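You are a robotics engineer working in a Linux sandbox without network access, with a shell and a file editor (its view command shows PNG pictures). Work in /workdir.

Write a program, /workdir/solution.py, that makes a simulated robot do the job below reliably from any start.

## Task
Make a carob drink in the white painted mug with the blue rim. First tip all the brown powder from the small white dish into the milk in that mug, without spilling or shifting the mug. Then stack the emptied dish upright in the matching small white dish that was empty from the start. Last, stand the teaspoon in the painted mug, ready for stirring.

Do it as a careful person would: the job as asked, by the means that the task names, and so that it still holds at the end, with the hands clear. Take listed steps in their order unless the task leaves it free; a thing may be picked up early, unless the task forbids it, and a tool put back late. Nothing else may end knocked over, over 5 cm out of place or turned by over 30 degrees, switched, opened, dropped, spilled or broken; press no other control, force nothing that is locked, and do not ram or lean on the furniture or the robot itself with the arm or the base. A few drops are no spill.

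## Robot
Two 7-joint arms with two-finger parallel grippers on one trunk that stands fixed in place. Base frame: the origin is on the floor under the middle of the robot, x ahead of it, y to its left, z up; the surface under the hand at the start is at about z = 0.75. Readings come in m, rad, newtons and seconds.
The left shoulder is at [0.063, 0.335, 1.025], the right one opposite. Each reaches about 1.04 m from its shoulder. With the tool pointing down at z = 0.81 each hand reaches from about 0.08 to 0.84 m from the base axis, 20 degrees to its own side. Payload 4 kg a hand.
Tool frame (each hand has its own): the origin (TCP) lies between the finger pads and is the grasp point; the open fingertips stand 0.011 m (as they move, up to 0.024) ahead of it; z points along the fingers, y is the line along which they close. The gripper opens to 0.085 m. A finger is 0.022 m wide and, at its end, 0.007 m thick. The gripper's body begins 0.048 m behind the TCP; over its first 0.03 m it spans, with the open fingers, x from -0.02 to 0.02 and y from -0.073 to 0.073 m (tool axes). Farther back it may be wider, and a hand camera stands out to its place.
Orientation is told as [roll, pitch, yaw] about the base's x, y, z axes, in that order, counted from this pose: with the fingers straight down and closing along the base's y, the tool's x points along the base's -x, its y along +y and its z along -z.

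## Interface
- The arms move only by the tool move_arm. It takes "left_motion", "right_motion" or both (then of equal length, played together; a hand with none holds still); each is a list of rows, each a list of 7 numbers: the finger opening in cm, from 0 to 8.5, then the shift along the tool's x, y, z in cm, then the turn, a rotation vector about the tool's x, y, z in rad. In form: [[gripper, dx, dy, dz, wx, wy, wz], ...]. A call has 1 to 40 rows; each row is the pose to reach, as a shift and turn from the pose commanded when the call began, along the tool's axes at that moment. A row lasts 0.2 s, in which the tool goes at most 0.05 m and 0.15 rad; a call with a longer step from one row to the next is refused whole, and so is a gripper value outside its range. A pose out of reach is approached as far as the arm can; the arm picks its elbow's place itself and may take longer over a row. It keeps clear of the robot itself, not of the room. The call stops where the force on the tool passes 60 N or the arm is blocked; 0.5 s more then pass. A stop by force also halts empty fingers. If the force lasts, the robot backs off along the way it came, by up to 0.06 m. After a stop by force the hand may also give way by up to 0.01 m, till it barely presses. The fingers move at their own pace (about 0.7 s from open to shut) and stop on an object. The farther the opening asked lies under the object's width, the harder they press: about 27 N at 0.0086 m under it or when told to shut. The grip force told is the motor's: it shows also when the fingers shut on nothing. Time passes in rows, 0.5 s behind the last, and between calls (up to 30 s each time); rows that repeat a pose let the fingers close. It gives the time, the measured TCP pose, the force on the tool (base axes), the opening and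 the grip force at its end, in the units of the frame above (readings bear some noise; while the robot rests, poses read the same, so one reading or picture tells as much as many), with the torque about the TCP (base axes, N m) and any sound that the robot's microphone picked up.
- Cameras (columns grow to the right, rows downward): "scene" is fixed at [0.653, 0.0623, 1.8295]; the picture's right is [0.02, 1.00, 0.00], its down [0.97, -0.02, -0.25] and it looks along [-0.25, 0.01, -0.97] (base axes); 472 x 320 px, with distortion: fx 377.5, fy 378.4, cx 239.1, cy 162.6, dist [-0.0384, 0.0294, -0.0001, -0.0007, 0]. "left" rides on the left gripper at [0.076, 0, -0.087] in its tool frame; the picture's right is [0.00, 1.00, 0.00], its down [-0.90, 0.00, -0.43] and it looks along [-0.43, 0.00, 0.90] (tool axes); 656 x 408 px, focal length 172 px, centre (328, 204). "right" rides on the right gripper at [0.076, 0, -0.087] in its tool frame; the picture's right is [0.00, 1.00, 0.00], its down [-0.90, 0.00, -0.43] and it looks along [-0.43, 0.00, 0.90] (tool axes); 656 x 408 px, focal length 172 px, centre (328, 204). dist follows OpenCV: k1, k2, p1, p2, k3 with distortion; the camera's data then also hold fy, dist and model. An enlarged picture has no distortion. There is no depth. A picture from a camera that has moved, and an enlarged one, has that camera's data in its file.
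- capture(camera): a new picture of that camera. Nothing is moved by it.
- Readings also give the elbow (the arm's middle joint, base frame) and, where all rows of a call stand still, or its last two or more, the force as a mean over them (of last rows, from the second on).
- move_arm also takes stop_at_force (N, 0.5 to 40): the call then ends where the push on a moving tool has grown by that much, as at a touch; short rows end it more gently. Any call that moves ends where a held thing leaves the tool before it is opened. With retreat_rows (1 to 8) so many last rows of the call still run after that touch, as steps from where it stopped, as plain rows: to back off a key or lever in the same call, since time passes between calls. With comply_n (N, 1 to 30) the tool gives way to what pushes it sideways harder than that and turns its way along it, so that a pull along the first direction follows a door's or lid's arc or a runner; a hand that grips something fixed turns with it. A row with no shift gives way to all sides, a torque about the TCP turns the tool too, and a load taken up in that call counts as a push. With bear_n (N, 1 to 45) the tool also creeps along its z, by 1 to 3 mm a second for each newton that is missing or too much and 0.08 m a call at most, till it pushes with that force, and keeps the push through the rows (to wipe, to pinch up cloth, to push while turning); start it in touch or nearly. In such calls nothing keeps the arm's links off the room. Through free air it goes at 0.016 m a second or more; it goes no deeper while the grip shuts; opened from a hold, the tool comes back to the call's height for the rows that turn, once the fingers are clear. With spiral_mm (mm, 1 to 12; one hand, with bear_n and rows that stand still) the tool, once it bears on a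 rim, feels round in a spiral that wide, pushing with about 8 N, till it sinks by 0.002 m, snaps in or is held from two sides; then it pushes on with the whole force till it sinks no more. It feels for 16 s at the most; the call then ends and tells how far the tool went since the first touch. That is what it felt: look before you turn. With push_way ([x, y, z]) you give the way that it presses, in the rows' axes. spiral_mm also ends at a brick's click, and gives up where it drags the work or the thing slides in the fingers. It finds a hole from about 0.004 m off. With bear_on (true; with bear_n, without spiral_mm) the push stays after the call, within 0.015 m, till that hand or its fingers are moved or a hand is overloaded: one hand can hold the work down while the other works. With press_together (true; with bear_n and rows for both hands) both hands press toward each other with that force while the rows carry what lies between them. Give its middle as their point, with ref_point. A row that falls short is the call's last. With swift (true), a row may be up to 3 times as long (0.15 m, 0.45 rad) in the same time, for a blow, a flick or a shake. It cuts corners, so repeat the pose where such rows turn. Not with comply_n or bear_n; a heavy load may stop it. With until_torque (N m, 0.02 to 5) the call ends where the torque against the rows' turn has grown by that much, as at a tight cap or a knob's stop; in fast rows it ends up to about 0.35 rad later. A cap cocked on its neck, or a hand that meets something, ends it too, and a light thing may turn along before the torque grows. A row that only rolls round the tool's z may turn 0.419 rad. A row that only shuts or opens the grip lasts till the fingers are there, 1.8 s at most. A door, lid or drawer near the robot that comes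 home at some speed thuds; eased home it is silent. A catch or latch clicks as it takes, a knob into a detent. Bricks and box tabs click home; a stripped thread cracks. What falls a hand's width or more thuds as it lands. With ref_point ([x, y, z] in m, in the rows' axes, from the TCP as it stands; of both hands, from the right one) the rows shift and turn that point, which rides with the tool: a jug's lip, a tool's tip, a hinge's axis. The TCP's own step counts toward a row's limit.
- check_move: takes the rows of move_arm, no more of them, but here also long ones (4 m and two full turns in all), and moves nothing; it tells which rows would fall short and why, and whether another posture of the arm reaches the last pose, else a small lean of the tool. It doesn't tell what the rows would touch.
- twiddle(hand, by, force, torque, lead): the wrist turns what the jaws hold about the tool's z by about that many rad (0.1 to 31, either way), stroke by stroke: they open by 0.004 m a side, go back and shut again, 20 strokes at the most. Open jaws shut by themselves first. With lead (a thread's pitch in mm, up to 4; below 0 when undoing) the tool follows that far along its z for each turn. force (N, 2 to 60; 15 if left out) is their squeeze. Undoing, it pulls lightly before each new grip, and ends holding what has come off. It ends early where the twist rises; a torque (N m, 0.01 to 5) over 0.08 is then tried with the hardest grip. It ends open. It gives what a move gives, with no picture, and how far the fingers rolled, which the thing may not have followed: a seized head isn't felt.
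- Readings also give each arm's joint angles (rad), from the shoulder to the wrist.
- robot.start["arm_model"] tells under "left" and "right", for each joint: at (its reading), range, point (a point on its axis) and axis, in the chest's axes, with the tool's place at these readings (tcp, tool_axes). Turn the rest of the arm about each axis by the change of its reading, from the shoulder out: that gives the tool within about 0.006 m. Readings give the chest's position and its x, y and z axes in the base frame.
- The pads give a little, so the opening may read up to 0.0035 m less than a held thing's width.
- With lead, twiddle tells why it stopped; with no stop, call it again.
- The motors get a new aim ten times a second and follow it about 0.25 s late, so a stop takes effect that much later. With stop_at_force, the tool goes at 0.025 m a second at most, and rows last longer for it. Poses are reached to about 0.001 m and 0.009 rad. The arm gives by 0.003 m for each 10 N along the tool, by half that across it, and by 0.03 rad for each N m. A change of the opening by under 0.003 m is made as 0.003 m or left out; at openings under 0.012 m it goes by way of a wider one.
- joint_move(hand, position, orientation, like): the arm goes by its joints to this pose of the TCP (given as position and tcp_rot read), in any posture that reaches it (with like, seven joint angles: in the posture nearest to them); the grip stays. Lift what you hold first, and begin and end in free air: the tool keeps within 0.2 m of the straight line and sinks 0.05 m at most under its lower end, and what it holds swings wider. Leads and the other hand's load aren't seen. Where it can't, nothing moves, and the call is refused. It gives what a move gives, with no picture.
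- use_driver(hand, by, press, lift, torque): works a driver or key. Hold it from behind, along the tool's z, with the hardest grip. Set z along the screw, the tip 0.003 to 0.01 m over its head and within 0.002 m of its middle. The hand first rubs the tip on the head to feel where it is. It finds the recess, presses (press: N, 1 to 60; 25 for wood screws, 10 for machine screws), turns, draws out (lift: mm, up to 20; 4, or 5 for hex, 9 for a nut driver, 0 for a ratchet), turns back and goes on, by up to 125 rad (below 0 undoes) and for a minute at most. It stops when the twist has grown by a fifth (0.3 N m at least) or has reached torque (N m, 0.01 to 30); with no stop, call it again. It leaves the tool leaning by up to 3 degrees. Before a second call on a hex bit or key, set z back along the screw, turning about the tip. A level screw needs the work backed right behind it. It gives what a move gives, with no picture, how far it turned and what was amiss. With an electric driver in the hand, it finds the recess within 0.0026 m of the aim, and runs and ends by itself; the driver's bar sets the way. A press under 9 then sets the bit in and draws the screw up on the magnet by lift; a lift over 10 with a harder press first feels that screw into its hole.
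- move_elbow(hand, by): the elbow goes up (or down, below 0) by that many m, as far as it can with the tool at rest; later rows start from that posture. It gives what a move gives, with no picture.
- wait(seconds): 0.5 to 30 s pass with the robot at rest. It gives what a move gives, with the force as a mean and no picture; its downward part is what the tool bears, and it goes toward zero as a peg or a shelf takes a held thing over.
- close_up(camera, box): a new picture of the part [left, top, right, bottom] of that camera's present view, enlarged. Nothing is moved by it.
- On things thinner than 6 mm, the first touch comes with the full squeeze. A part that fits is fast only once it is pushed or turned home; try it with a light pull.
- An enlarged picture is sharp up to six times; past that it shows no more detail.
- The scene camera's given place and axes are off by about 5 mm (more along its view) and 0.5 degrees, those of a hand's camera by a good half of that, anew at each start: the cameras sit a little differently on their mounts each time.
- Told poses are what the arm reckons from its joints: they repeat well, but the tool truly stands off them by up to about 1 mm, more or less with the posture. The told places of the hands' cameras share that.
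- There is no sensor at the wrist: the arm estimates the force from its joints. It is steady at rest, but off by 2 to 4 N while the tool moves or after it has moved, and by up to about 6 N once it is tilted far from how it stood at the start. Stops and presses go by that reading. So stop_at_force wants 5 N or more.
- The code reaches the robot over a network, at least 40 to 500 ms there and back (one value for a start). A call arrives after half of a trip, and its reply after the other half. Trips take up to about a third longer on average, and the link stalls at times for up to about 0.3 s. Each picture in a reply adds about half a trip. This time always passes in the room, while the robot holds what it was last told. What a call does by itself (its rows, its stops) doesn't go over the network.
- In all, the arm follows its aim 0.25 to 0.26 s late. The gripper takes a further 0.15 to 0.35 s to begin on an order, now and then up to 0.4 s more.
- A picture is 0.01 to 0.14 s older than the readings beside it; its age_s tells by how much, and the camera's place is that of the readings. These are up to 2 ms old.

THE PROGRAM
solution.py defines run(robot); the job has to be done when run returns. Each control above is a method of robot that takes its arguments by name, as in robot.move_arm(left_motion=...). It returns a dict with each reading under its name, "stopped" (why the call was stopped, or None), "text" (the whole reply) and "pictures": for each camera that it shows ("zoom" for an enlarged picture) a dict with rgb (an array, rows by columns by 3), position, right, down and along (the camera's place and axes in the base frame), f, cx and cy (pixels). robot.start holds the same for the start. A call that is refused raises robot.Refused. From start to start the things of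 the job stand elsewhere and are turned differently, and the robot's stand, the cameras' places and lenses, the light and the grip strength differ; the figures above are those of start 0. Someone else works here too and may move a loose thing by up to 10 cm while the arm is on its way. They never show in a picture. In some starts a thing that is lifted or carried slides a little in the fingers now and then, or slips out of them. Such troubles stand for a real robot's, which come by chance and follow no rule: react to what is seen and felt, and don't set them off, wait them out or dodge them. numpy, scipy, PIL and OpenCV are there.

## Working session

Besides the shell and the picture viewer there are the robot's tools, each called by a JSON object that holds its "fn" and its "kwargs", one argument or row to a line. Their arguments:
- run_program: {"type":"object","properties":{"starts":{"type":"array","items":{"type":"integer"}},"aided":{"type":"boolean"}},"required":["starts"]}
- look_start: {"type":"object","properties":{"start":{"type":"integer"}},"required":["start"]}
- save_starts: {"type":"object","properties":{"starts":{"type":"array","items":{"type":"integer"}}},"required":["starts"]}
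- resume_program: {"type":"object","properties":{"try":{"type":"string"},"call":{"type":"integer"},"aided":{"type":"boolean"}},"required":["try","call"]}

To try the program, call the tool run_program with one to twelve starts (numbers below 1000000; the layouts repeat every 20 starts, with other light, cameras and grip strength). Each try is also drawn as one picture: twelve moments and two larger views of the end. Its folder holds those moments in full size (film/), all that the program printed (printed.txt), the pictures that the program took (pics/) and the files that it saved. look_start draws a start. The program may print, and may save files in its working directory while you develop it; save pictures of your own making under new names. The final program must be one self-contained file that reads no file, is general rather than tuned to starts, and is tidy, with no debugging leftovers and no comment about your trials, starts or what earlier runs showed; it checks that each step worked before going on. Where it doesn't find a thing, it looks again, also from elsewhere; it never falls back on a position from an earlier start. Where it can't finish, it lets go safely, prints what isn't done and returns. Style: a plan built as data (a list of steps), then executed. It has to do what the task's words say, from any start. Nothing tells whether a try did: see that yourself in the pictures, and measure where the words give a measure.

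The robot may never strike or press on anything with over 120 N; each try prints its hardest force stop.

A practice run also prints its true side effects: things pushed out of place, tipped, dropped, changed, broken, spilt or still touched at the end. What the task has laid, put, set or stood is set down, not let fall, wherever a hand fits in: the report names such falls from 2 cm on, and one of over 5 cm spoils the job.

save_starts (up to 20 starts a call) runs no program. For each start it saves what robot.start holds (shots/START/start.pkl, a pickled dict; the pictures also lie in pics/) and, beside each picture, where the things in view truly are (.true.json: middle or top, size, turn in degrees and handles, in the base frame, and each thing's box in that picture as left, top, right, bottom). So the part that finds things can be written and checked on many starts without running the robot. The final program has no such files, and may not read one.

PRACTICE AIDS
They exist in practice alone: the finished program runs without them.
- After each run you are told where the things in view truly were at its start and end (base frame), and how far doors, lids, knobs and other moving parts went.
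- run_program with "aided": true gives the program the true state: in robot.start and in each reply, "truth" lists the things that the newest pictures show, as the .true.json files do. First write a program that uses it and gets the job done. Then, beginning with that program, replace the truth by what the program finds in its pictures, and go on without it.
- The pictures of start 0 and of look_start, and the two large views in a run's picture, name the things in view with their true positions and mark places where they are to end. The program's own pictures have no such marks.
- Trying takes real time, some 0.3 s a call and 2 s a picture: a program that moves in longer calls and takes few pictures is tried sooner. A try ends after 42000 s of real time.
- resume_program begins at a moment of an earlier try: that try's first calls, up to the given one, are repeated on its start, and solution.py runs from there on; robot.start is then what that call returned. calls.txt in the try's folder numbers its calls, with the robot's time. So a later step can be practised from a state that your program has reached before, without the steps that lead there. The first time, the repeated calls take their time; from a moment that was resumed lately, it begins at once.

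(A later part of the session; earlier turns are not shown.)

View /tmp/m0.png

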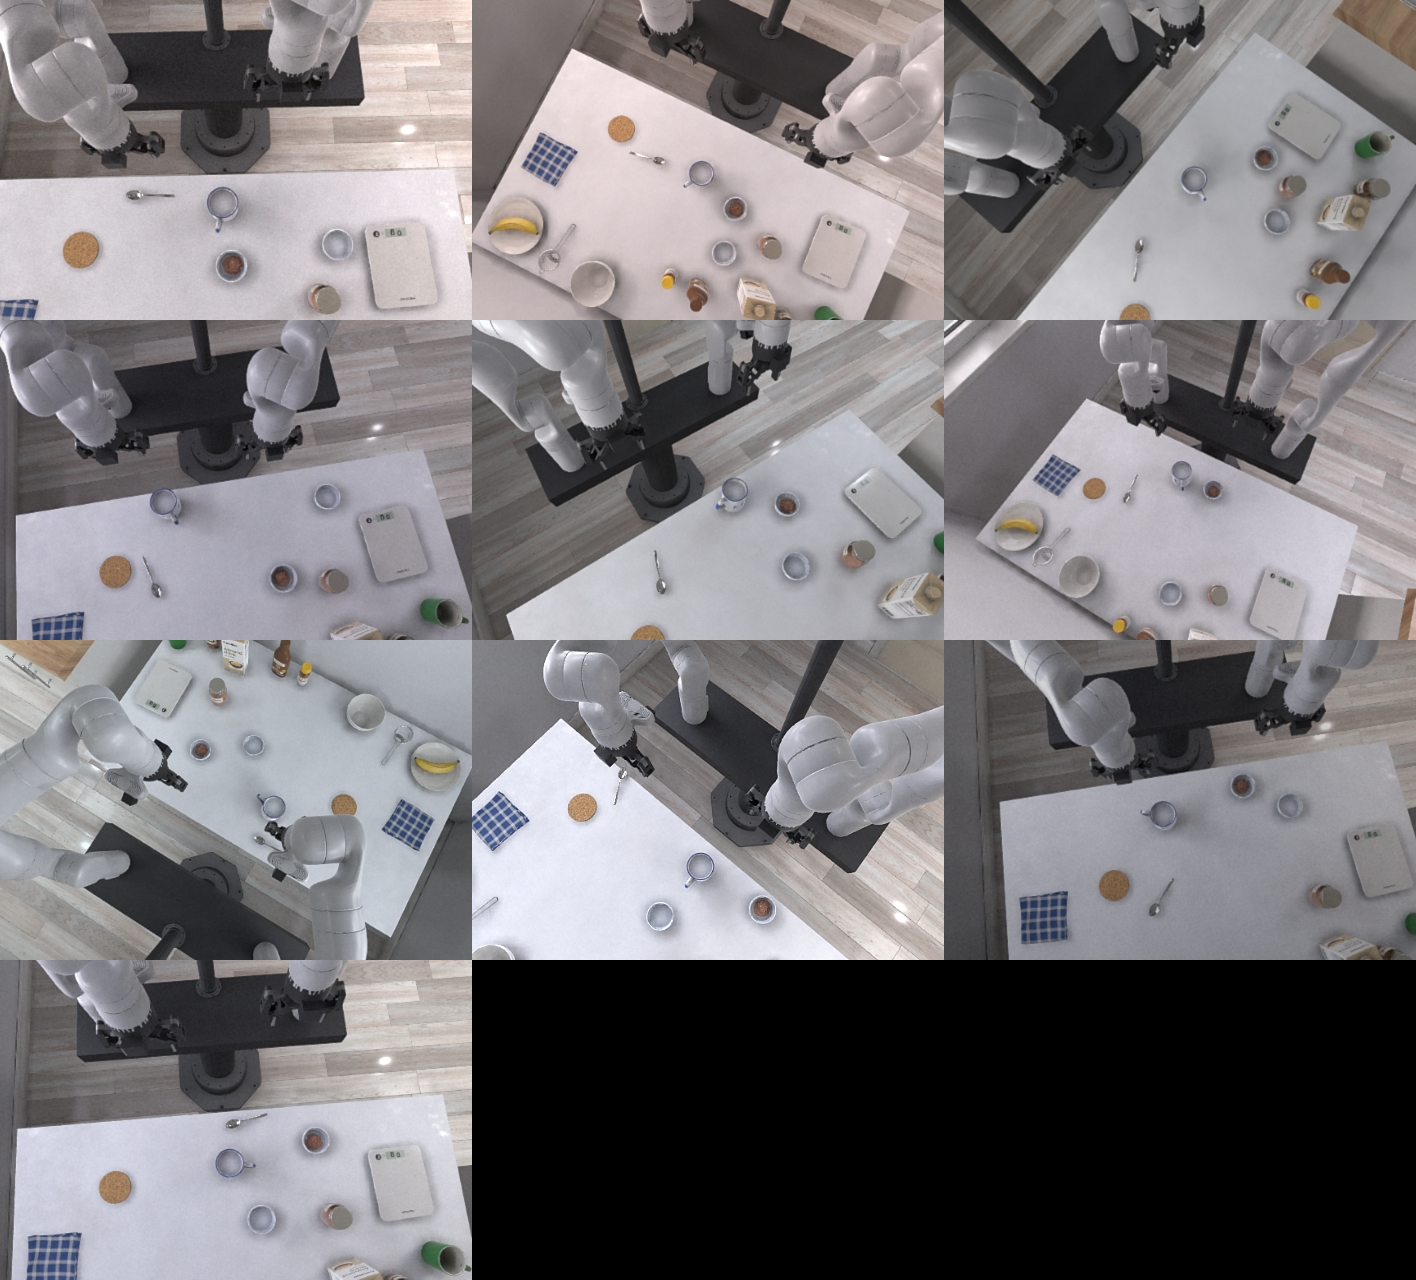

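View /tmp/m1.png

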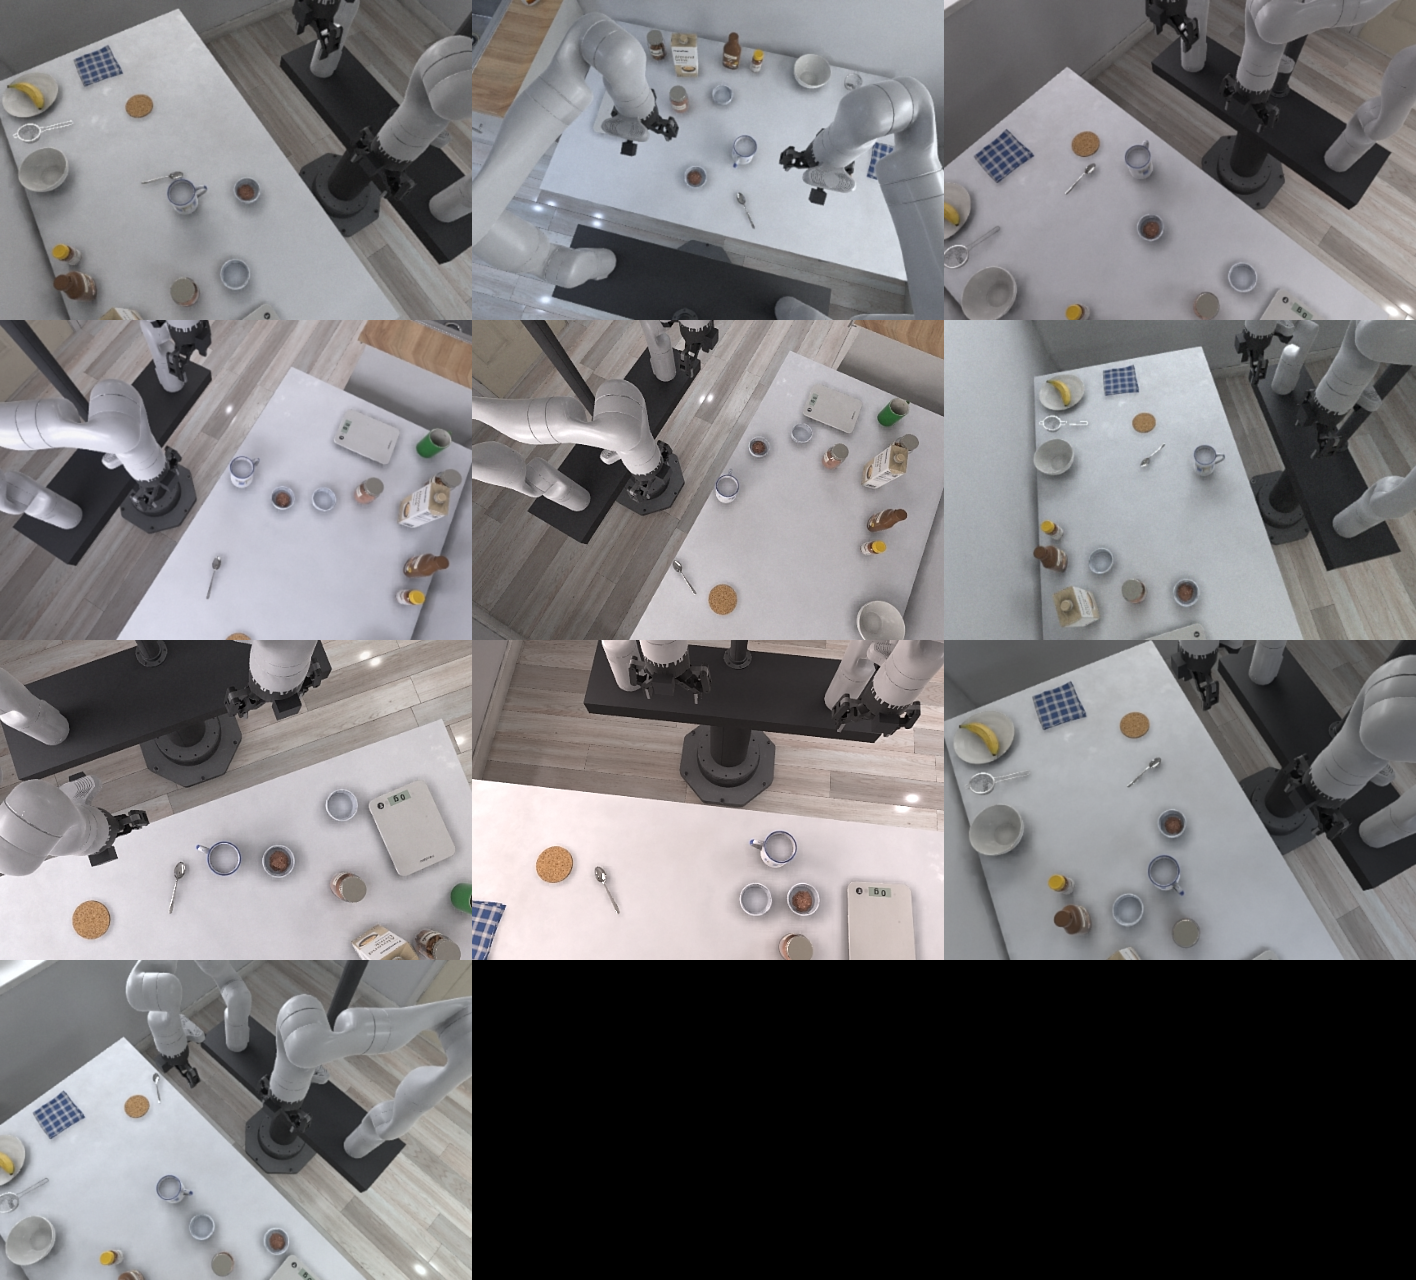

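```bash
cd /workdir; mkdir -p dev; cat > dev/base.py <<'EOF'
import math, pickle
import numpy as np
import cv2
from scipy.spatial.transform import Rotation as Rot
R0 = np.diag([-1.0, 1.0, -1.0])
def rpy2R(rpy): return Rot.from_euler('xyz', rpy).as_matrix() @ R0
def R2rpy(R): return Rot.from_matrix(R @ R0.T).as_euler('xyz')
class Arm:
    def __init__(s, robot, name):
        s.robot, s.name = robot, name
        st = robot.start
        s.p = np.array(st[name+'_position']); s.R = rpy2R(st[name+'_tcp_rot']); s.g = min(8.5, st[name+'_grip_width']*100)
    def go(s, p, R=None, g=None, step=0.045, turn=0.13, hold=0, **kw):
        p = np.array(p, float); R = s.R if R is None else R
        if g is not None: s.g = g
        d = s.R.T @ (p - s.p); w = Rot.from_matrix(s.R.T @ R).as_rotvec()
        n = max(1, math.ceil(np.linalg.norm(d)/step), math.ceil(np.linalg.norm(w)/turn))
        rows = [[s.g, *(d*100*k/n), *(w*k/n)] for k in range(1, n+1)]
        rows += [rows[-1]]*hold
        r = s.robot.move_arm(**{s.name+'_motion': [[float(x) for x in q] for q in rows]}, **kw)
        s.p, s.R = p, R
        if r['stopped']:
            s.p = np.array(r[s.name+'_position']); s.R = rpy2R(r[s.name+'_tcp_rot'])
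        print(s.name, 'goal', p.round(4), 'at', r[s.name+'_position'], r[s.name+'_tcp_rot'], 'F', r[s.name+'_force'], 'w', r[s.name+'_grip_width'], r['stopped'])
        return r
EOF
cat dev/base.py > solution.py; cat >> solution.py <<'EOF'
def run(robot):
    print([a for a in dir(robot) if not a.startswith('_')])
    T = robot.start['truth']; print(T)
    r = robot.close_up(camera='scene', box=[195,180,275,290]); print(r['text']); print({k:v for k,v in r['pictures']['zoom'].items() if k!='rgb'}, r['pictures']['zoom']['rgb'].shape, list(r.keys()))
    r = robot.close_up(camera='scene', box=[112,168,191,222])
    L = Arm(robot,'left'); Rr = Arm(robot,'right')
    r = L.go([0.659,0.037,0.90], rpy2R([0,0,0])); print(r['text']); print(list(r.keys()), list(r['pictures'].keys()))
    r = robot.capture(camera='left'); print(r['text'])
    r = robot.close_up(camera='left', box=[268,120,388,240]); print({k:v for k,v in r['pictures']['zoom'].items() if k!='rgb'}, r['pictures']['zoom']['rgb'].shape)
    L.go([0.50,0.329,0.95], rpy2R([0,-0.3,0]))
    L.go([0.53,0.329,0.83], rpy2R([0,-0.8,0]))
    r = robot.capture(camera='left')
    r = robot.close_up(camera='left', box=[248,120,408,240])
    L.go([0.50,0.329,0.95], rpy2R([0,0,0]))
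    L.go([0.66,0.329,0.82], rpy2R([0,0,0]))
    r = robot.capture(camera='left')
    r = robot.close_up(camera='left', box=[248,70,408,230])
    Rr.go([0.49,-0.193,0.82], rpy2R([0,0,0]))
    r = robot.capture(camera='right')
    r = robot.close_up(camera='right', box=[228,120,428,240])
EOF
```

```text
(no output)
```

{"fn": "run_program", "kwargs": {
  "starts": [0],
  "aided": true
}}

```text
start 0: the program ran to its end; ended at 21 s after 16 calls; force stops 0; side effects: none; picture: runs/002_start0/film.png
truly, at the start (base frame, m): small dish middle [0.659, 0.037, 0.763], turned -174.0 degrees; painted mug middle [0.516, 0.014, 0.801], turned -12.0 degrees; small dish middle [0.61, 0.329, 0.763], turned -108.0 degrees; teaspoon middle [0.458, -0.193, 0.757], turned -92.0 degrees
truly, at the end (base frame, m): small dish middle [0.659, 0.037, 0.763], turned -174.0 degrees; painted mug middle [0.516, 0.014, 0.801], turned -12.0 degrees; small dish middle [0.61, 0.329, 0.763], turned -108.0 degrees; teaspoon middle [0.485, -0.249, 0.757], turned -92.0 degrees; carob jar middle [0.747, 0.275, 0.801], turned -75.0 degrees; lid middle [0.747, 0.275, 0.849], turned -75.0 degrees; kitchen scale tare button middle [0.584, 0.44, 0.769], slid to -0.0 (shut 0.0, open 0.002); kitchen scale middle [0.667, 0.5, 0.759], turned -87.0 degrees; coaster middle [0.607, -0.385, 0.753], turned -78.0 degrees; almond drink carton middle [0.912, 0.29, 0.851], turned -78.0 degrees; almonds jar middle [0.962, 0.43, 0.806], turned -82.0 degrees; mug middle [0.897, 0.584, 0.797], turned 60.0 degrees; syrup bottle middle [0.987, 0.12, 0.833], turned -96.0 degrees
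truly, parts that move: kitchen scale tare button slides from 0 (shut) to 2 (open) mm: -0 at the start, -0 to -0 on the way, -0 at the end; syrup bottle flip lid turns from 0 (shut) to 150 (open) degrees: -0 at the start, -0 to -0 on the way, -0 at the end
s an f, cx and cy of its own
{'position': array([0.653 , 0.0623, 1.8295]), 'right': array([0.0228, 0.9997, 0.    ]), 'down': array([ 0.967 , -0.022 , -0.2537]), 'along': array([-0.2537,  0.0058, -0.9673]), 'f': 1091.3, 'cx': 247.7, 'cy': -50.3, 'age_s': 0.107} (319, 472, 3) ['stopped', 'text', '2.89 times; it has an f, cx and cy of its own', 'truth', 'pictures']
left goal [0.659 0.037 0.9  ] at [0.659, 0.0374, 0.8999] [0.0, 0.002, -0.002] F [0.0, 0.1, 1.2] w 0.0851 None
time_s: 3.5
left_position: [0.659, 0.0374, 0.8999]
left_tcp_rot: [0.0, 0.002, -0.002]
left_force: [0.0, 0.1, 1.2]
left_moment: [-0.13, -0.11, -0.1]
left_grip_width: 0.0851
left_gripper_force: 0.0
left_joint angles: [0.457, 1.007, 0.017, 0.691, -0.016, 1.445, 2.698]
left_elbow: [0.3809, 0.178, 1.2501]
right_position: [0.4334, -0.1511, 1.1043]
right_tcp_rot: [-0.002, -0.005, 0.0]
right_force: [-0.1, 0.0, -0.6]
right_moment: [0.05, 0.03, -0.07]
right_grip_width: 0.0851
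right_gripper_force: 0.0
right_joint angles: [0.026, 0.29, -0.585, 1.381, 0.162, 1.517, 2.541]
right_elbow: [0.1771, -0.3329, 1.4291]
left joints allow a turn about the tool's z of: [0.349, -6.109]
chest position: [-0.0001, 0.0001, 1.0247]
chest axes: [[1.0, 0.0, 0.0001], [0.0, 1.0, 0.0], [-0.0001, 0.0, 1.0]]
['stopped', 'text', 'time_s', 'left_position', 'left_tcp_rot', 'left_force', 'left_moment', 'left_grip_width', 'left_gripper_force', 'left_joint angles', 'left_elbow', 'right_position', 'right_tcp_rot', 'right_force', 'right_moment', 'right_grip_width', 'right_gripper_force', 'right_joint angles', 'right_elbow', "left joints allow a turn about the tool's z of", 'chest position', 'chest axes', 'truth', 'pictures'] []
taken
{'position': array([0.583 , 0.0378, 0.9862]), 'right': array([ 3.3e-03,  1.0e+00, -4.0e-04]), 'down': array([ 0.9021, -0.0029,  0.4315]), 'along': array([ 0.4315, -0.0018, -0.9022]), 'f': 583.8, 'cx': 328.0, 'cy': 285.6, 'age_s': 0.096} (408, 656, 3)
left goal [0.5   0.329 0.95 ] at [0.5006, 0.3282, 0.9501] [0.0, -0.3, -0.002] F [-0.1, -2.2, 1.5] w 0.0851 None
left goal [0.53  0.329 0.83 ] at [0.5299, 0.3293, 0.8302] [0.002, -0.803, -0.002] F [-2.8, -1.6, -0.1] w 0.0851 None
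left goal [0.5   0.329 0.95 ] at [0.5, 0.3294, 0.95] [0.003, -0.002, 0.0] F [-0.5, -1.9, 1.0] w 0.0851 None
left goal [0.66  0.329 0.82 ] at [0.6599, 0.3289, 0.8197] [0.004, 0.002, 0.0] F [-0.9, -0.5, 0.1] w 0.0851 None
right goal [ 0.49  -0.193  0.82 ] at [0.4902, -0.1926, 0.8202] [0.0, -0.002, 0.002] F [1.7, 0.2, -0.2] w 0.0851 None
```

```bash
cd /workdir; ls -R runs | head -60; cat runs/002_start0/calls.txt; head -c 2500 runs/002_start0/printed.txt; cat > dev/mont.py <<'EOF'
import sys,glob
from PIL import Image, ImageDraw
def mont(files,out,cols=3,size=None):
    ims=[Image.open(f).convert('RGB') for f in files]
    if size: ims=[i.resize((size,int(i.height*size/i.width)),Image.LANCZOS) for i in ims]
    w=max(i.width for i in ims);h=max(i.height for i in ims)
    W=Image.new('RGB',(w*cols,h*((len(ims)+cols-1)//cols)))
    for k,i in enumerate(ims):
        ImageDraw.Draw(i).text((3,3),'/'.join(files[k].split('/')[-3:]),fill=(255,0,0))
        W.paste(i,((k%cols)*w,(k//cols)*h))
    W.save(out)
if __name__=='__main__':
    mont(sys.argv[4:],sys.argv[1],int(sys.argv[2]),int(sys.argv[3]) or None)
EOF
python3 dev/mont.py /tmp/m.png 3 0 $(ls runs/002_start0/pics/*.png | grep -v 000_)
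```

```text
runs:
002_start0

runs/002_start0:
calls.txt
film
film.png
pics
printed.txt
solution.py

runs/002_start0/film:
00_0s.png
01_0s.png
02_8s.png
03_8s.png
04_8s.png
05_15s.png
06_15s.png
07_20s.png
08_20s.png
09_20s.png
10_21s.png
11_21s.png

runs/002_start0/pics:
000_left.json
000_left.png
000_right.json
000_right.png
000_scene.json
000_scene.png
001_zoom.json
001_zoom.png
002_zoom.json
002_zoom.png
004_left.json
004_left.png
005_zoom.json
005_zoom.png
009_left.json
009_left.png
010_zoom.json
010_zoom.png
014_left.json
014_left.png
015_zoom.json
015_zoom.png
017_right.json
017_right.png
019_zoom.json
019_zoom.png
1 0.2 s close_up
2 0.6 s close_up
3 3.5 s move_arm
4 3.8 s capture
5 4.2 s close_up
6 7.6 s move_arm
7 10.7 s move_arm
8 11.0 s capture
9 11.4 s close_up
10 14.8 s move_arm
11 16.6 s move_arm
12 16.8 s capture
13 17.3 s close_up
14 19.6 s move_arm
15 19.9 s capture
16 20.3 s close_up
['Refused', 'start']
[{'name': 'small dish', 'centre': [0.659, 0.037, 0.763], 'size': [0.085, 0.085, 0.026], 'yaw': -174.0, 'tilt': 0, 'foot_top_z': [0.75, 0.776]}, {'name': 'painted mug', 'centre': [0.516, 0.014, 0.801], 'size': [0.118, 0.081, 0.103], 'yaw': -12.0, 'tilt': 0, 'foot_top_z': [0.75, 0.853], 'handles': [[0.568, 0.003, 0.816]]}, {'name': 'small dish', 'centre': [0.61, 0.329, 0.763], 'size': [0.085, 0.085, 0.026], 'yaw': -108.0, 'tilt': 0, 'foot_top_z': [0.75, 0.776]}, {'name': 'teaspoon', 'centre': [0.458, -0.193, 0.757], 'size': [0.14, 0.029, 0.014], 'yaw': -92.0, 'tilt': 0, 'foot_top_z': [0.75, 0.764], 'handles': [[0.459, -0.174, 0.757]]}]
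2.89 times; it has an f, cx and cy of its own
{'position': array([0.653 , 0.0623, 1.8295]), 'right': array([0.0228, 0.9997, 0.    ]), 'down': array([ 0.967 , -0.022 , -0.2537]), 'along': array([-0.2537,  0.0058, -0.9673]), 'f': 1091.3, 'cx': 247.7, 'cy': -50.3, 'age_s': 0.107} (319, 472, 3) ['stopped', 'text', '2.89 times; it has an f, cx and cy of its own', 'truth', 'pictures']
left goal [0.659 0.037 0.9  ] at [0.659, 0.0374, 0.8999] [0.0, 0.002, -0.002] F [0.0, 0.1, 1.2] w 0.0851 None
time_s: 3.5
left_position: [0.659, 0.0374, 0.8999]
left_tcp_rot: [0.0, 0.002, -0.002]
left_force: [0.0, 0.1, 1.2]
left_moment: [-0.13, -0.11, -0.1]
left_grip_width: 0.0851
left_gripper_force: 0.0
left_joint angles: [0.457, 1.007, 0.017, 0.691, -0.016, 1.445, 2.698]
left_elbow: [0.3809, 0.178, 1.2501]
right_position: [0.4334, -0.1511, 1.1043]
right_tcp_rot: [-0.002, -0.005, 0.0]
right_force: [-0.1, 0.0, -0.6]
right_moment: [0.05, 0.03, -0.07]
right_grip_width: 0.0851
right_gripper_force: 0.0
right_joint angles: [0.026, 0.29, -0.585, 1.381, 0.162, 1.517, 2.541]
right_elbow: [0.1771, -0.3329, 1.4291]
left joints allow a turn about the tool's z of: [0.349, -6.109]
chest position: [-0.0001, 0.0001, 1.0247]
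chest axes: [[1.0, 0.0, 0.0001], [0.0, 1.0, 0.0], [-0.0001, 0.0, 1.0]]
['stopped', 'text', 'time_s', 'left_position', 'left_tcp_rot', 'left_force', 'left_moment', 'left_grip_width', 'left_gripper_force', 'left_joint angles', 'left_elbow', 'right_position', 'right_tcp_rot', 'right_force', 'right_moment', 'right_grip_width', 'right_gripper_force', 'right_joint angles', 'right_elbow', "left joints allow a turn about the tool's z of", 'chest position', 'chest axes', 'truth', 'pictures'] []
taken
{'position': array([0.583 , 0.0378, 0.9862]), 'right': array([ 3.3e-03,  1.0e+00, -4.0e-04]), 'down': array([ 0.9021, -0.0029,  0.4315]),
```

View /tmp/m.png

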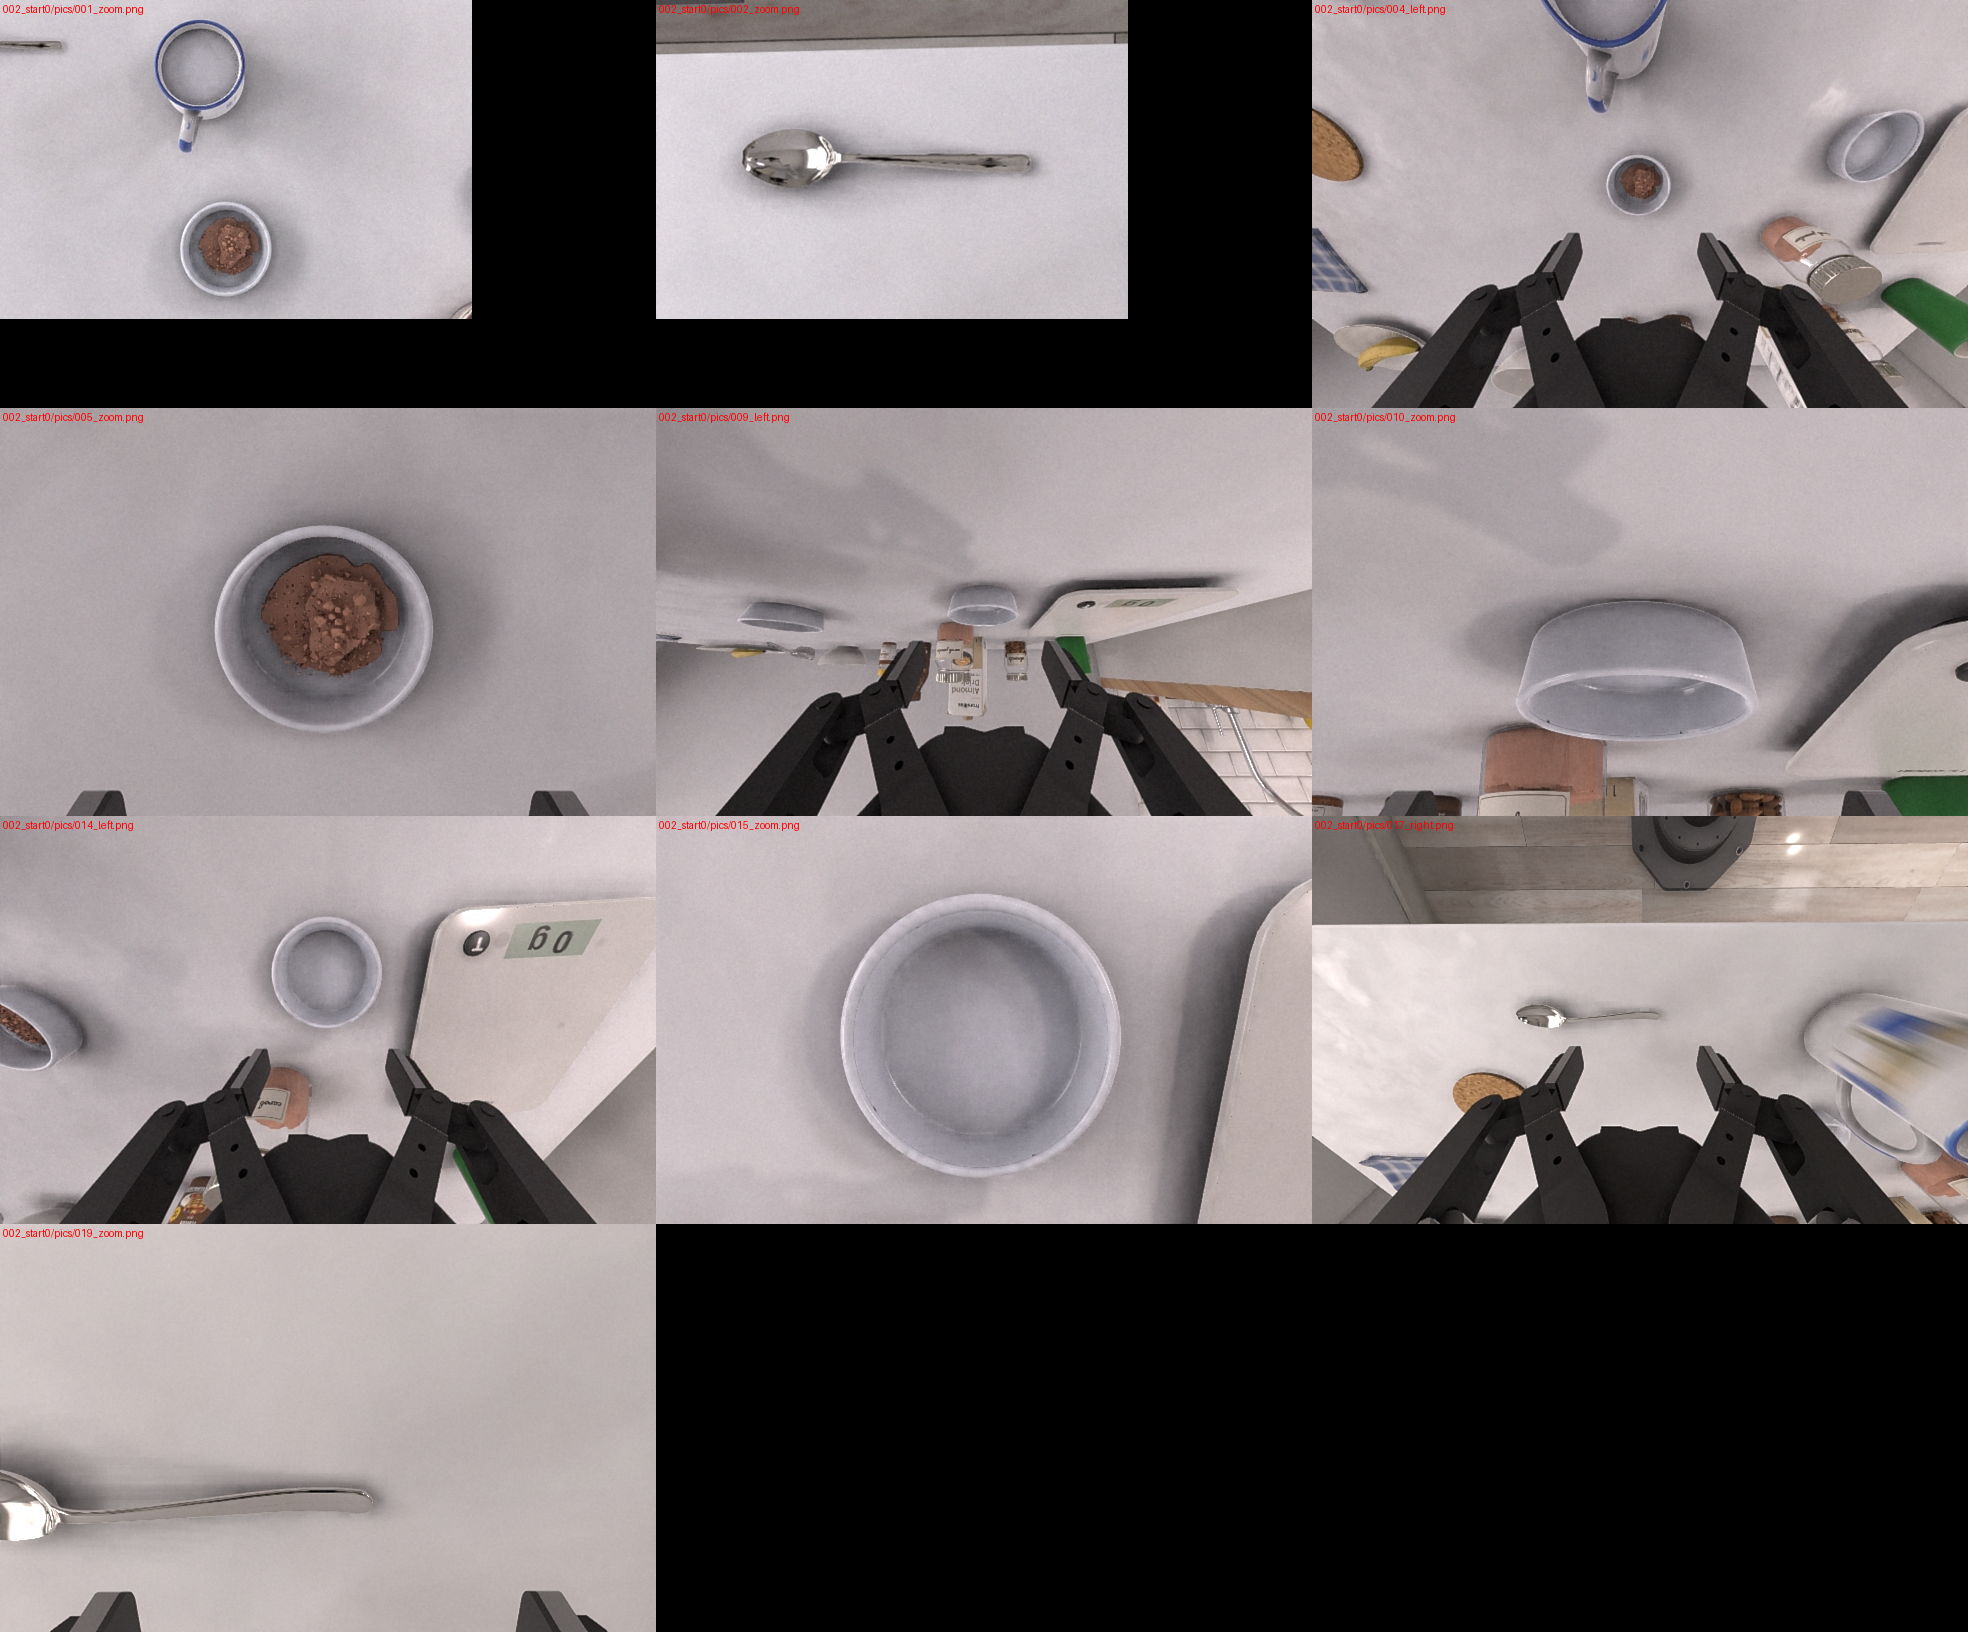

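```bash
cd /workdir; cat > dev/geo.py <<'EOF'
import json, numpy as np, cv2
from PIL import Image
def load(f):
    c=json.load(open(f.replace('.png','.json'))); c={k:(np.array(v) if isinstance(v,list) else v) for k,v in c.items()}
    c['rgb']=np.array(Image.open(f).convert('RGB')); return c
def proj(c,P):
    d=np.asarray(P,float)-c['position']; z=d@c['along']; x=d@c['right']/z; y=d@c['down']/z
    if 'dist' in c:
        k1,k2,p1,p2,k3=c['dist']; r2=x*x+y*y; s=1+k1*r2+k2*r2*r2+k3*r2**3
        x,y=x*s+2*p1*x*y+p2*(r2+2*x*x), y*s+p1*(r2+2*y*y)+2*p2*x*y
    return np.stack([c['cx']+c['f']*x,c['cy']+c.get('fy',c['f'])*y],-1)
def circ(c,r,z,n=200):
    a=np.linspace(0,2*np.pi,n); return np.stack([c[0]+r*np.cos(a),c[1]+r*np.sin(a),z+0*a],-1)
def back(c,uv,z):
    uv=np.asarray(uv,float); d=c['along']+((uv[...,0:1]-c['cx'])/c['f'])*c['right']+((uv[...,1:2]-c['cy'])/c['f'])*c['down']
    return c['position']+d*(z-c['position'][2])/d[...,2:3]
EOF
python3 - <<'EOF'
import sys; sys.path.insert(0,'dev')
from geo import *
ims=[]
for f in ['010','015']:
    c=load(f'runs/002_start0/pics/{f}_zoom.png'); print({k:v for k,v in c.items() if k!='rgb'})
    im=c['rgb'][60:380,160:500].astype(float); im=np.clip((im-100)*2.2,0,255).astype(np.uint8)
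    ims.append(cv2.resize(im,None,fx=3,fy=3,interpolation=cv2.INTER_CUBIC))
Image.fromarray(np.hstack(ims)).save('/tmp/m.png')
EOF
```

```text
{'position': array([0.4144, 0.3293, 0.8347]), 'right': array([2.1e-03, 1.0e+00, 5.0e-04]), 'down': array([ 0.3179, -0.0012,  0.9482]), 'along': array([ 0.9482, -0.0018, -0.3179]), 'f': 583.8, 'cx': 328.0, 'cy': 285.6, 'age_s': 0.091}
{'position': array([0.5833, 0.3288, 0.9053]), 'right': array([5.0e-04, 1.0e+00, 3.2e-03]), 'down': array([ 0.9016, -0.0019,  0.4325]), 'along': array([ 0.4325,  0.0026, -0.9016]), 'f': 437.9, 'cx': 328.0, 'cy': 341.7, 'age_s': 0.102}
```

View /tmp/m.png

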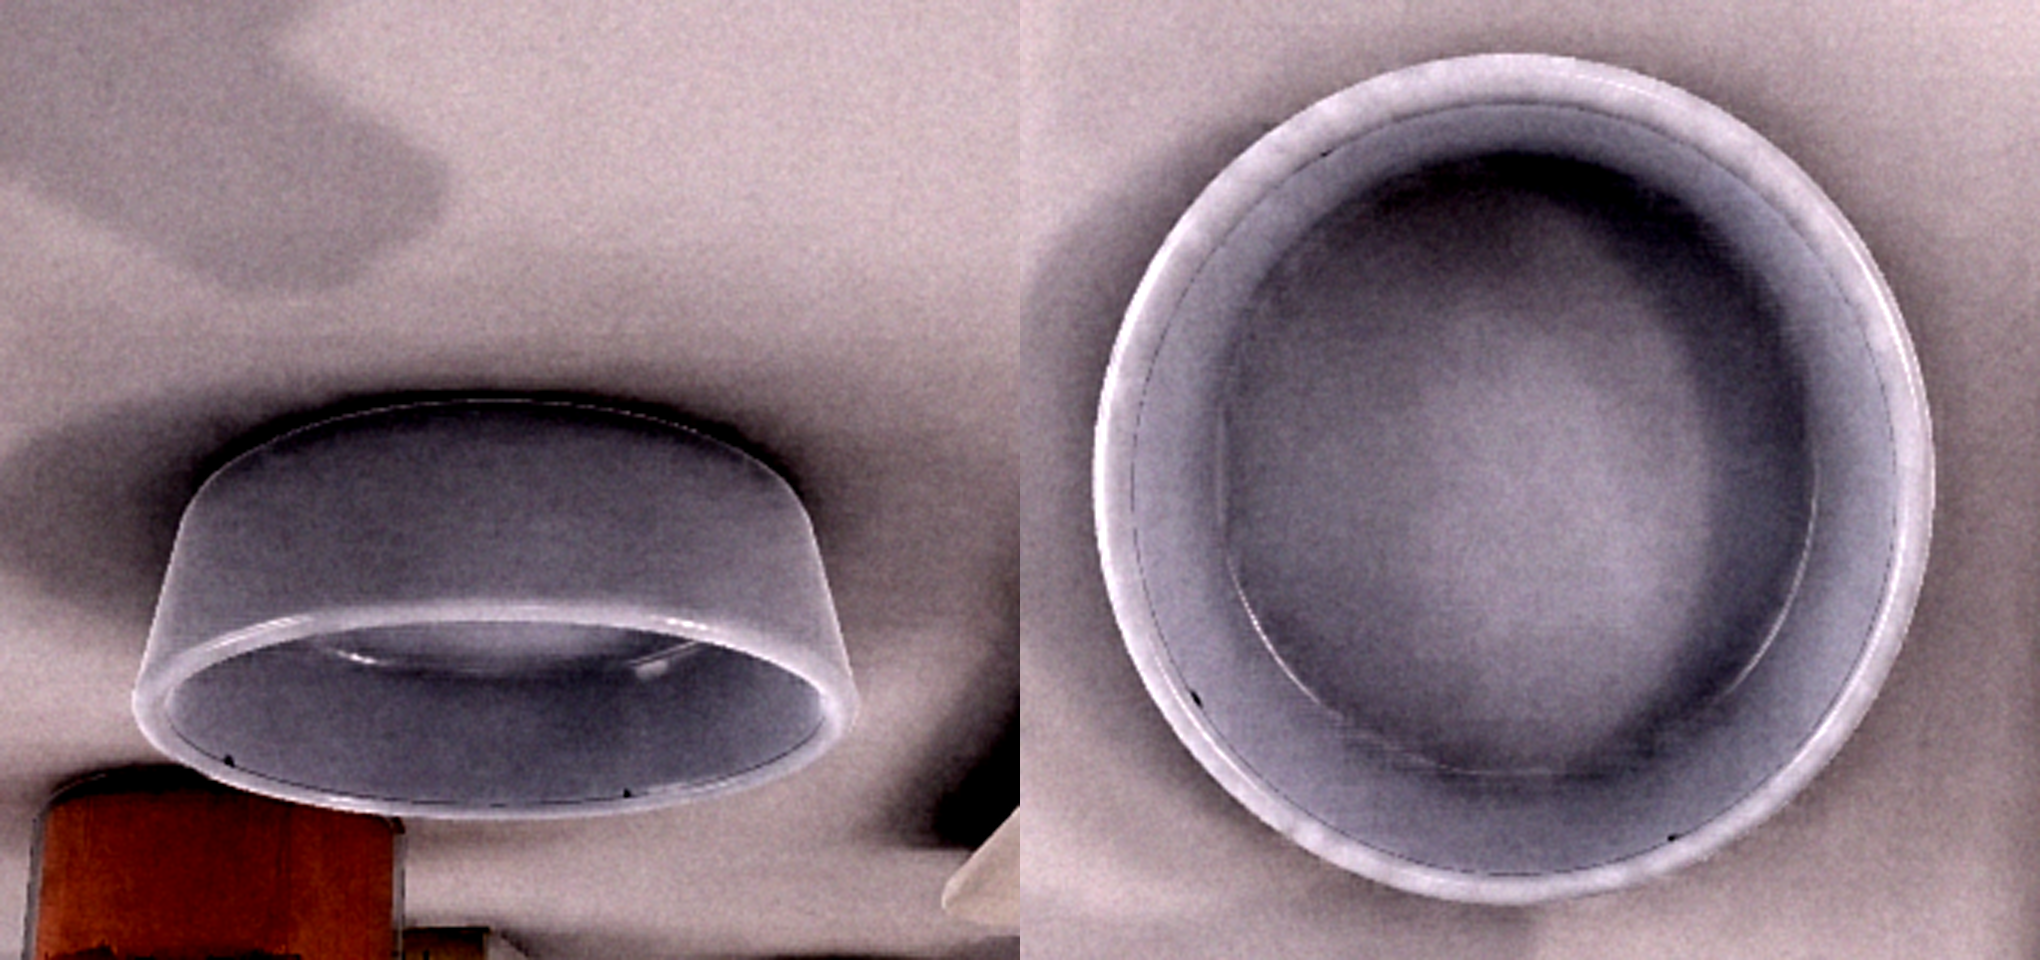

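View /workdir/runs/002_start0/film.png

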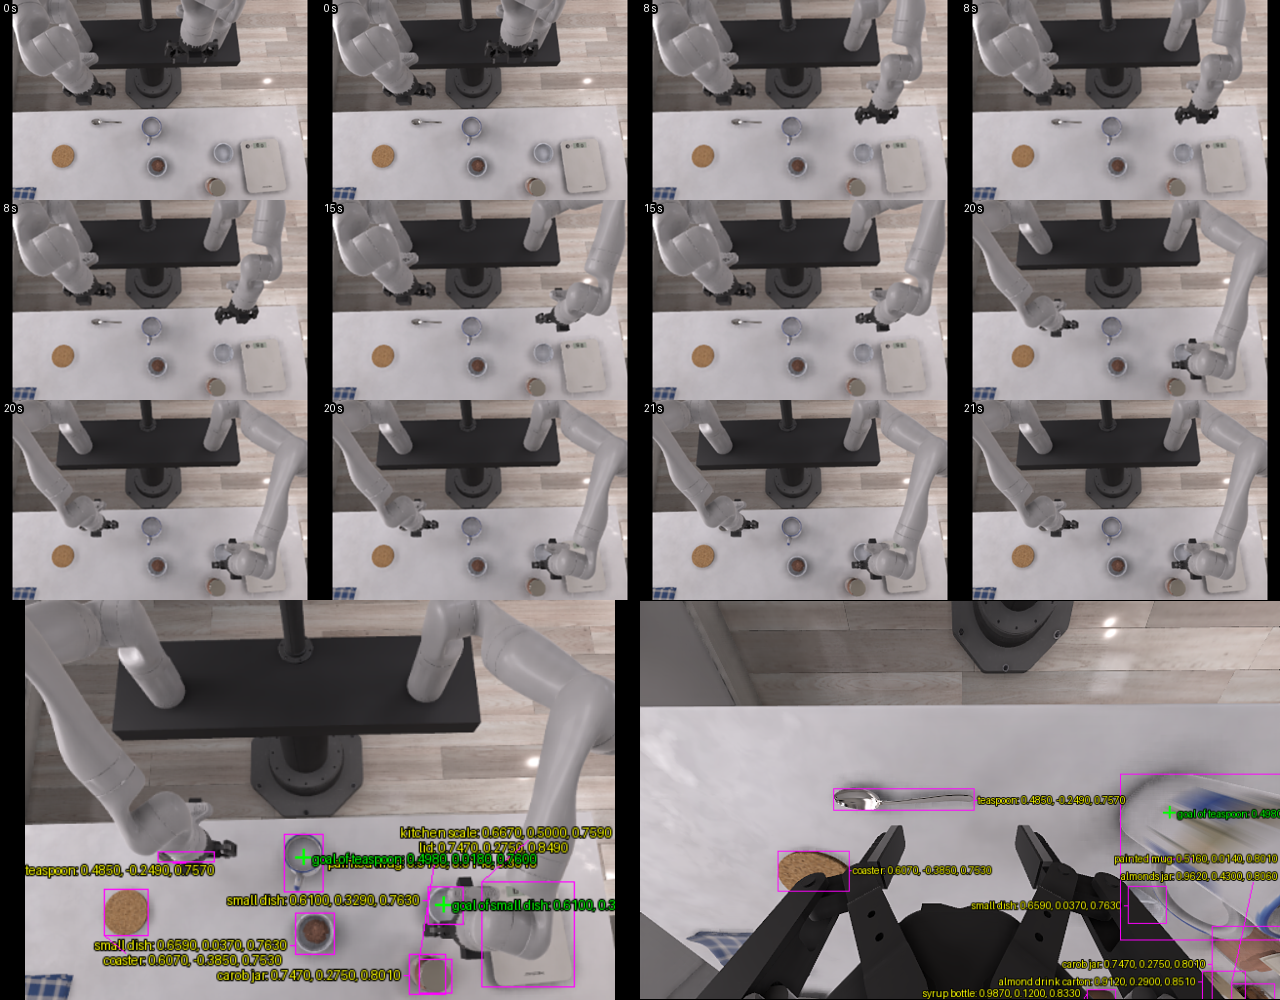

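```bash
cd /workdir; cat >> dev/base.py <<'EOF'
def Rx(a): return Rot.from_euler('x',a).as_matrix()
def Ry(a): return Rot.from_euler('y',a).as_matrix()
def Rz(a): return Rot.from_euler('z',a).as_matrix()
def pose(R=np.eye(3),p=(0,0,0)):
    T=np.eye(4); T[:3,:3]=R; T[:3,3]=p; return T
def proj(c,P):
    d=np.asarray(P,float)-c['position']; z=d@c['along']; x=d@c['right']/z; y=d@c['down']/z
    return np.stack([c['cx']+c['f']*x,c['cy']+c.get('fy',c['f'])*y],-1)
def goT(A,T,**kw): return A.go(T[:3,3].copy(),T[:3,:3].copy(),**kw)
def path(A,Ts,**kw):
    rows=[[A.g,*(A.R.T@(T[:3,3]-A.p)*100),*Rot.from_matrix(A.R.T@T[:3,:3]).as_rotvec()] for T in Ts]
    r=A.robot.move_arm(**{A.name+'_motion':[[float(x) for x in q] for q in rows]},**kw)
    A.p,A.R=Ts[-1][:3,3].copy(),Ts[-1][:3,:3].copy()
    print(A.name,'goal',A.p.round(4),'at',r[A.name+'_position'],r[A.name+'_joint angles'],'F',r[A.name+'_force'],'w',r[A.name+'_grip_width'],r['stopped'])
    return r
def zoom_scene(robot,P,half=0.09):
    c=robot.start['pictures']['scene']; u,v=proj(c,P); h=half*c['f']/np.linalg.norm(np.array(P)-c['position'])
    return robot.close_up(camera='scene',box=[int(u-h*1.47),int(v-h),int(u+h*1.47),int(v+h)])
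def zoom_hand(robot,A,P,half=0.07):
    C=A.p+A.R@np.array([0.076,0,-0.087]); c=dict(position=C,right=A.R@[0,1,0],down=A.R@[-.9022,0,-.4313],along=A.R@[-.4313,0,.9022],f=172,cx=328,cy=204)
    u,v=proj(c,P); h=half*172/((np.array(P)-C)@c['along'])
    return robot.close_up(camera=A.name,box=[max(0,int(u-h*1.6)),max(0,int(v-h)),min(656,int(u+h*1.6)),min(408,int(v+h))])
def show(r,names=('small dish','painted mug','teaspoon')):
    print('   truth',[(t['name'],t['centre'],t['yaw'],t['tilt'],t['foot_top_z']) for t in r['truth'] if t['name'] in names])
rad=math.radians
def dish_grip(s,a=rad(45),f=rad(10),h=0.0105):
    R=Rx(-s*f)@Ry(-a)@Rz(math.pi)@R0
    rout=0.0425-(0.025-h)*math.tan(f)
    return pose(R,np.array([0,s*(rout-0.0033),h])-R@np.array([-0.011,0,0.024]))
EOF
cat dev/base.py > solution.py; cat >> solution.py <<'EOF'
def run(robot):
    L = Arm(robot,'left'); Rr = Arm(robot,'right')
    dish=np.array([0.659,0.037,0.75]); mug=np.array([0.498,0.018,0.853])
    Rr.go([0.60,-0.22,1.0],rpy2R([0,0,1.57]))
    Rr.go([0.60,-0.22,0.90],Rz(1.57)@Ry(-0.6)@R0)
    G=dish_grip(1)
    D=pose(Rz(rad(-50)),dish); T=D@G
    L.go([0.5,0.2,1.05],rpy2R([0,0,1.2]))
    up=lambda T,h: pose(p=(0,0,h))@T
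    r=goT(L,up(T,0.12),g=2.0); print(r['text'])
    r=goT(L,up(T,0.04))
    r=robot.capture(camera='left'); show(r)
    d=min((t for t in r['truth'] if t['name']=='small dish'),key=lambda t:np.linalg.norm(t['centre']-dish)); dish[:2]=d['centre'][:2]
    D=pose(Rz(rad(-50)),dish); T=D@G
    r=goT(L,up(T,0.04))
    r=goT(L,T,step=0.008,hold=1)
    show(zoom_hand(robot,Rr,dish+[0,0,.02],0.05)); robot.capture(camera='left')
    r=goT(L,T,g=0.0); print(r['text'])
    show(zoom_hand(robot,Rr,dish+[0,0,.02],0.05)); robot.capture(camera='left')
    r=goT(L,up(T,0.04),step=0.008,hold=2)
    show(zoom_hand(robot,Rr,dish+[0,0,.06],0.05)); robot.capture(camera='left')
    r=goT(L,up(T,0.12),step=0.02,hold=2); print(r['text'])
    show(robot.capture(camera='left'))
    r=robot.check_move(left_motion=[[0,0,0,10,0,0,0],[0,0,0,60,0,0,0],[0,0,0,0,0,0,3],[0,0,0,0,0,2.5,0]]); print(r)
    r=robot.check_move(left_motion=[[0,0,0,5,0,0,0]]); print(r)
EOF
```

```text
(no output)
```

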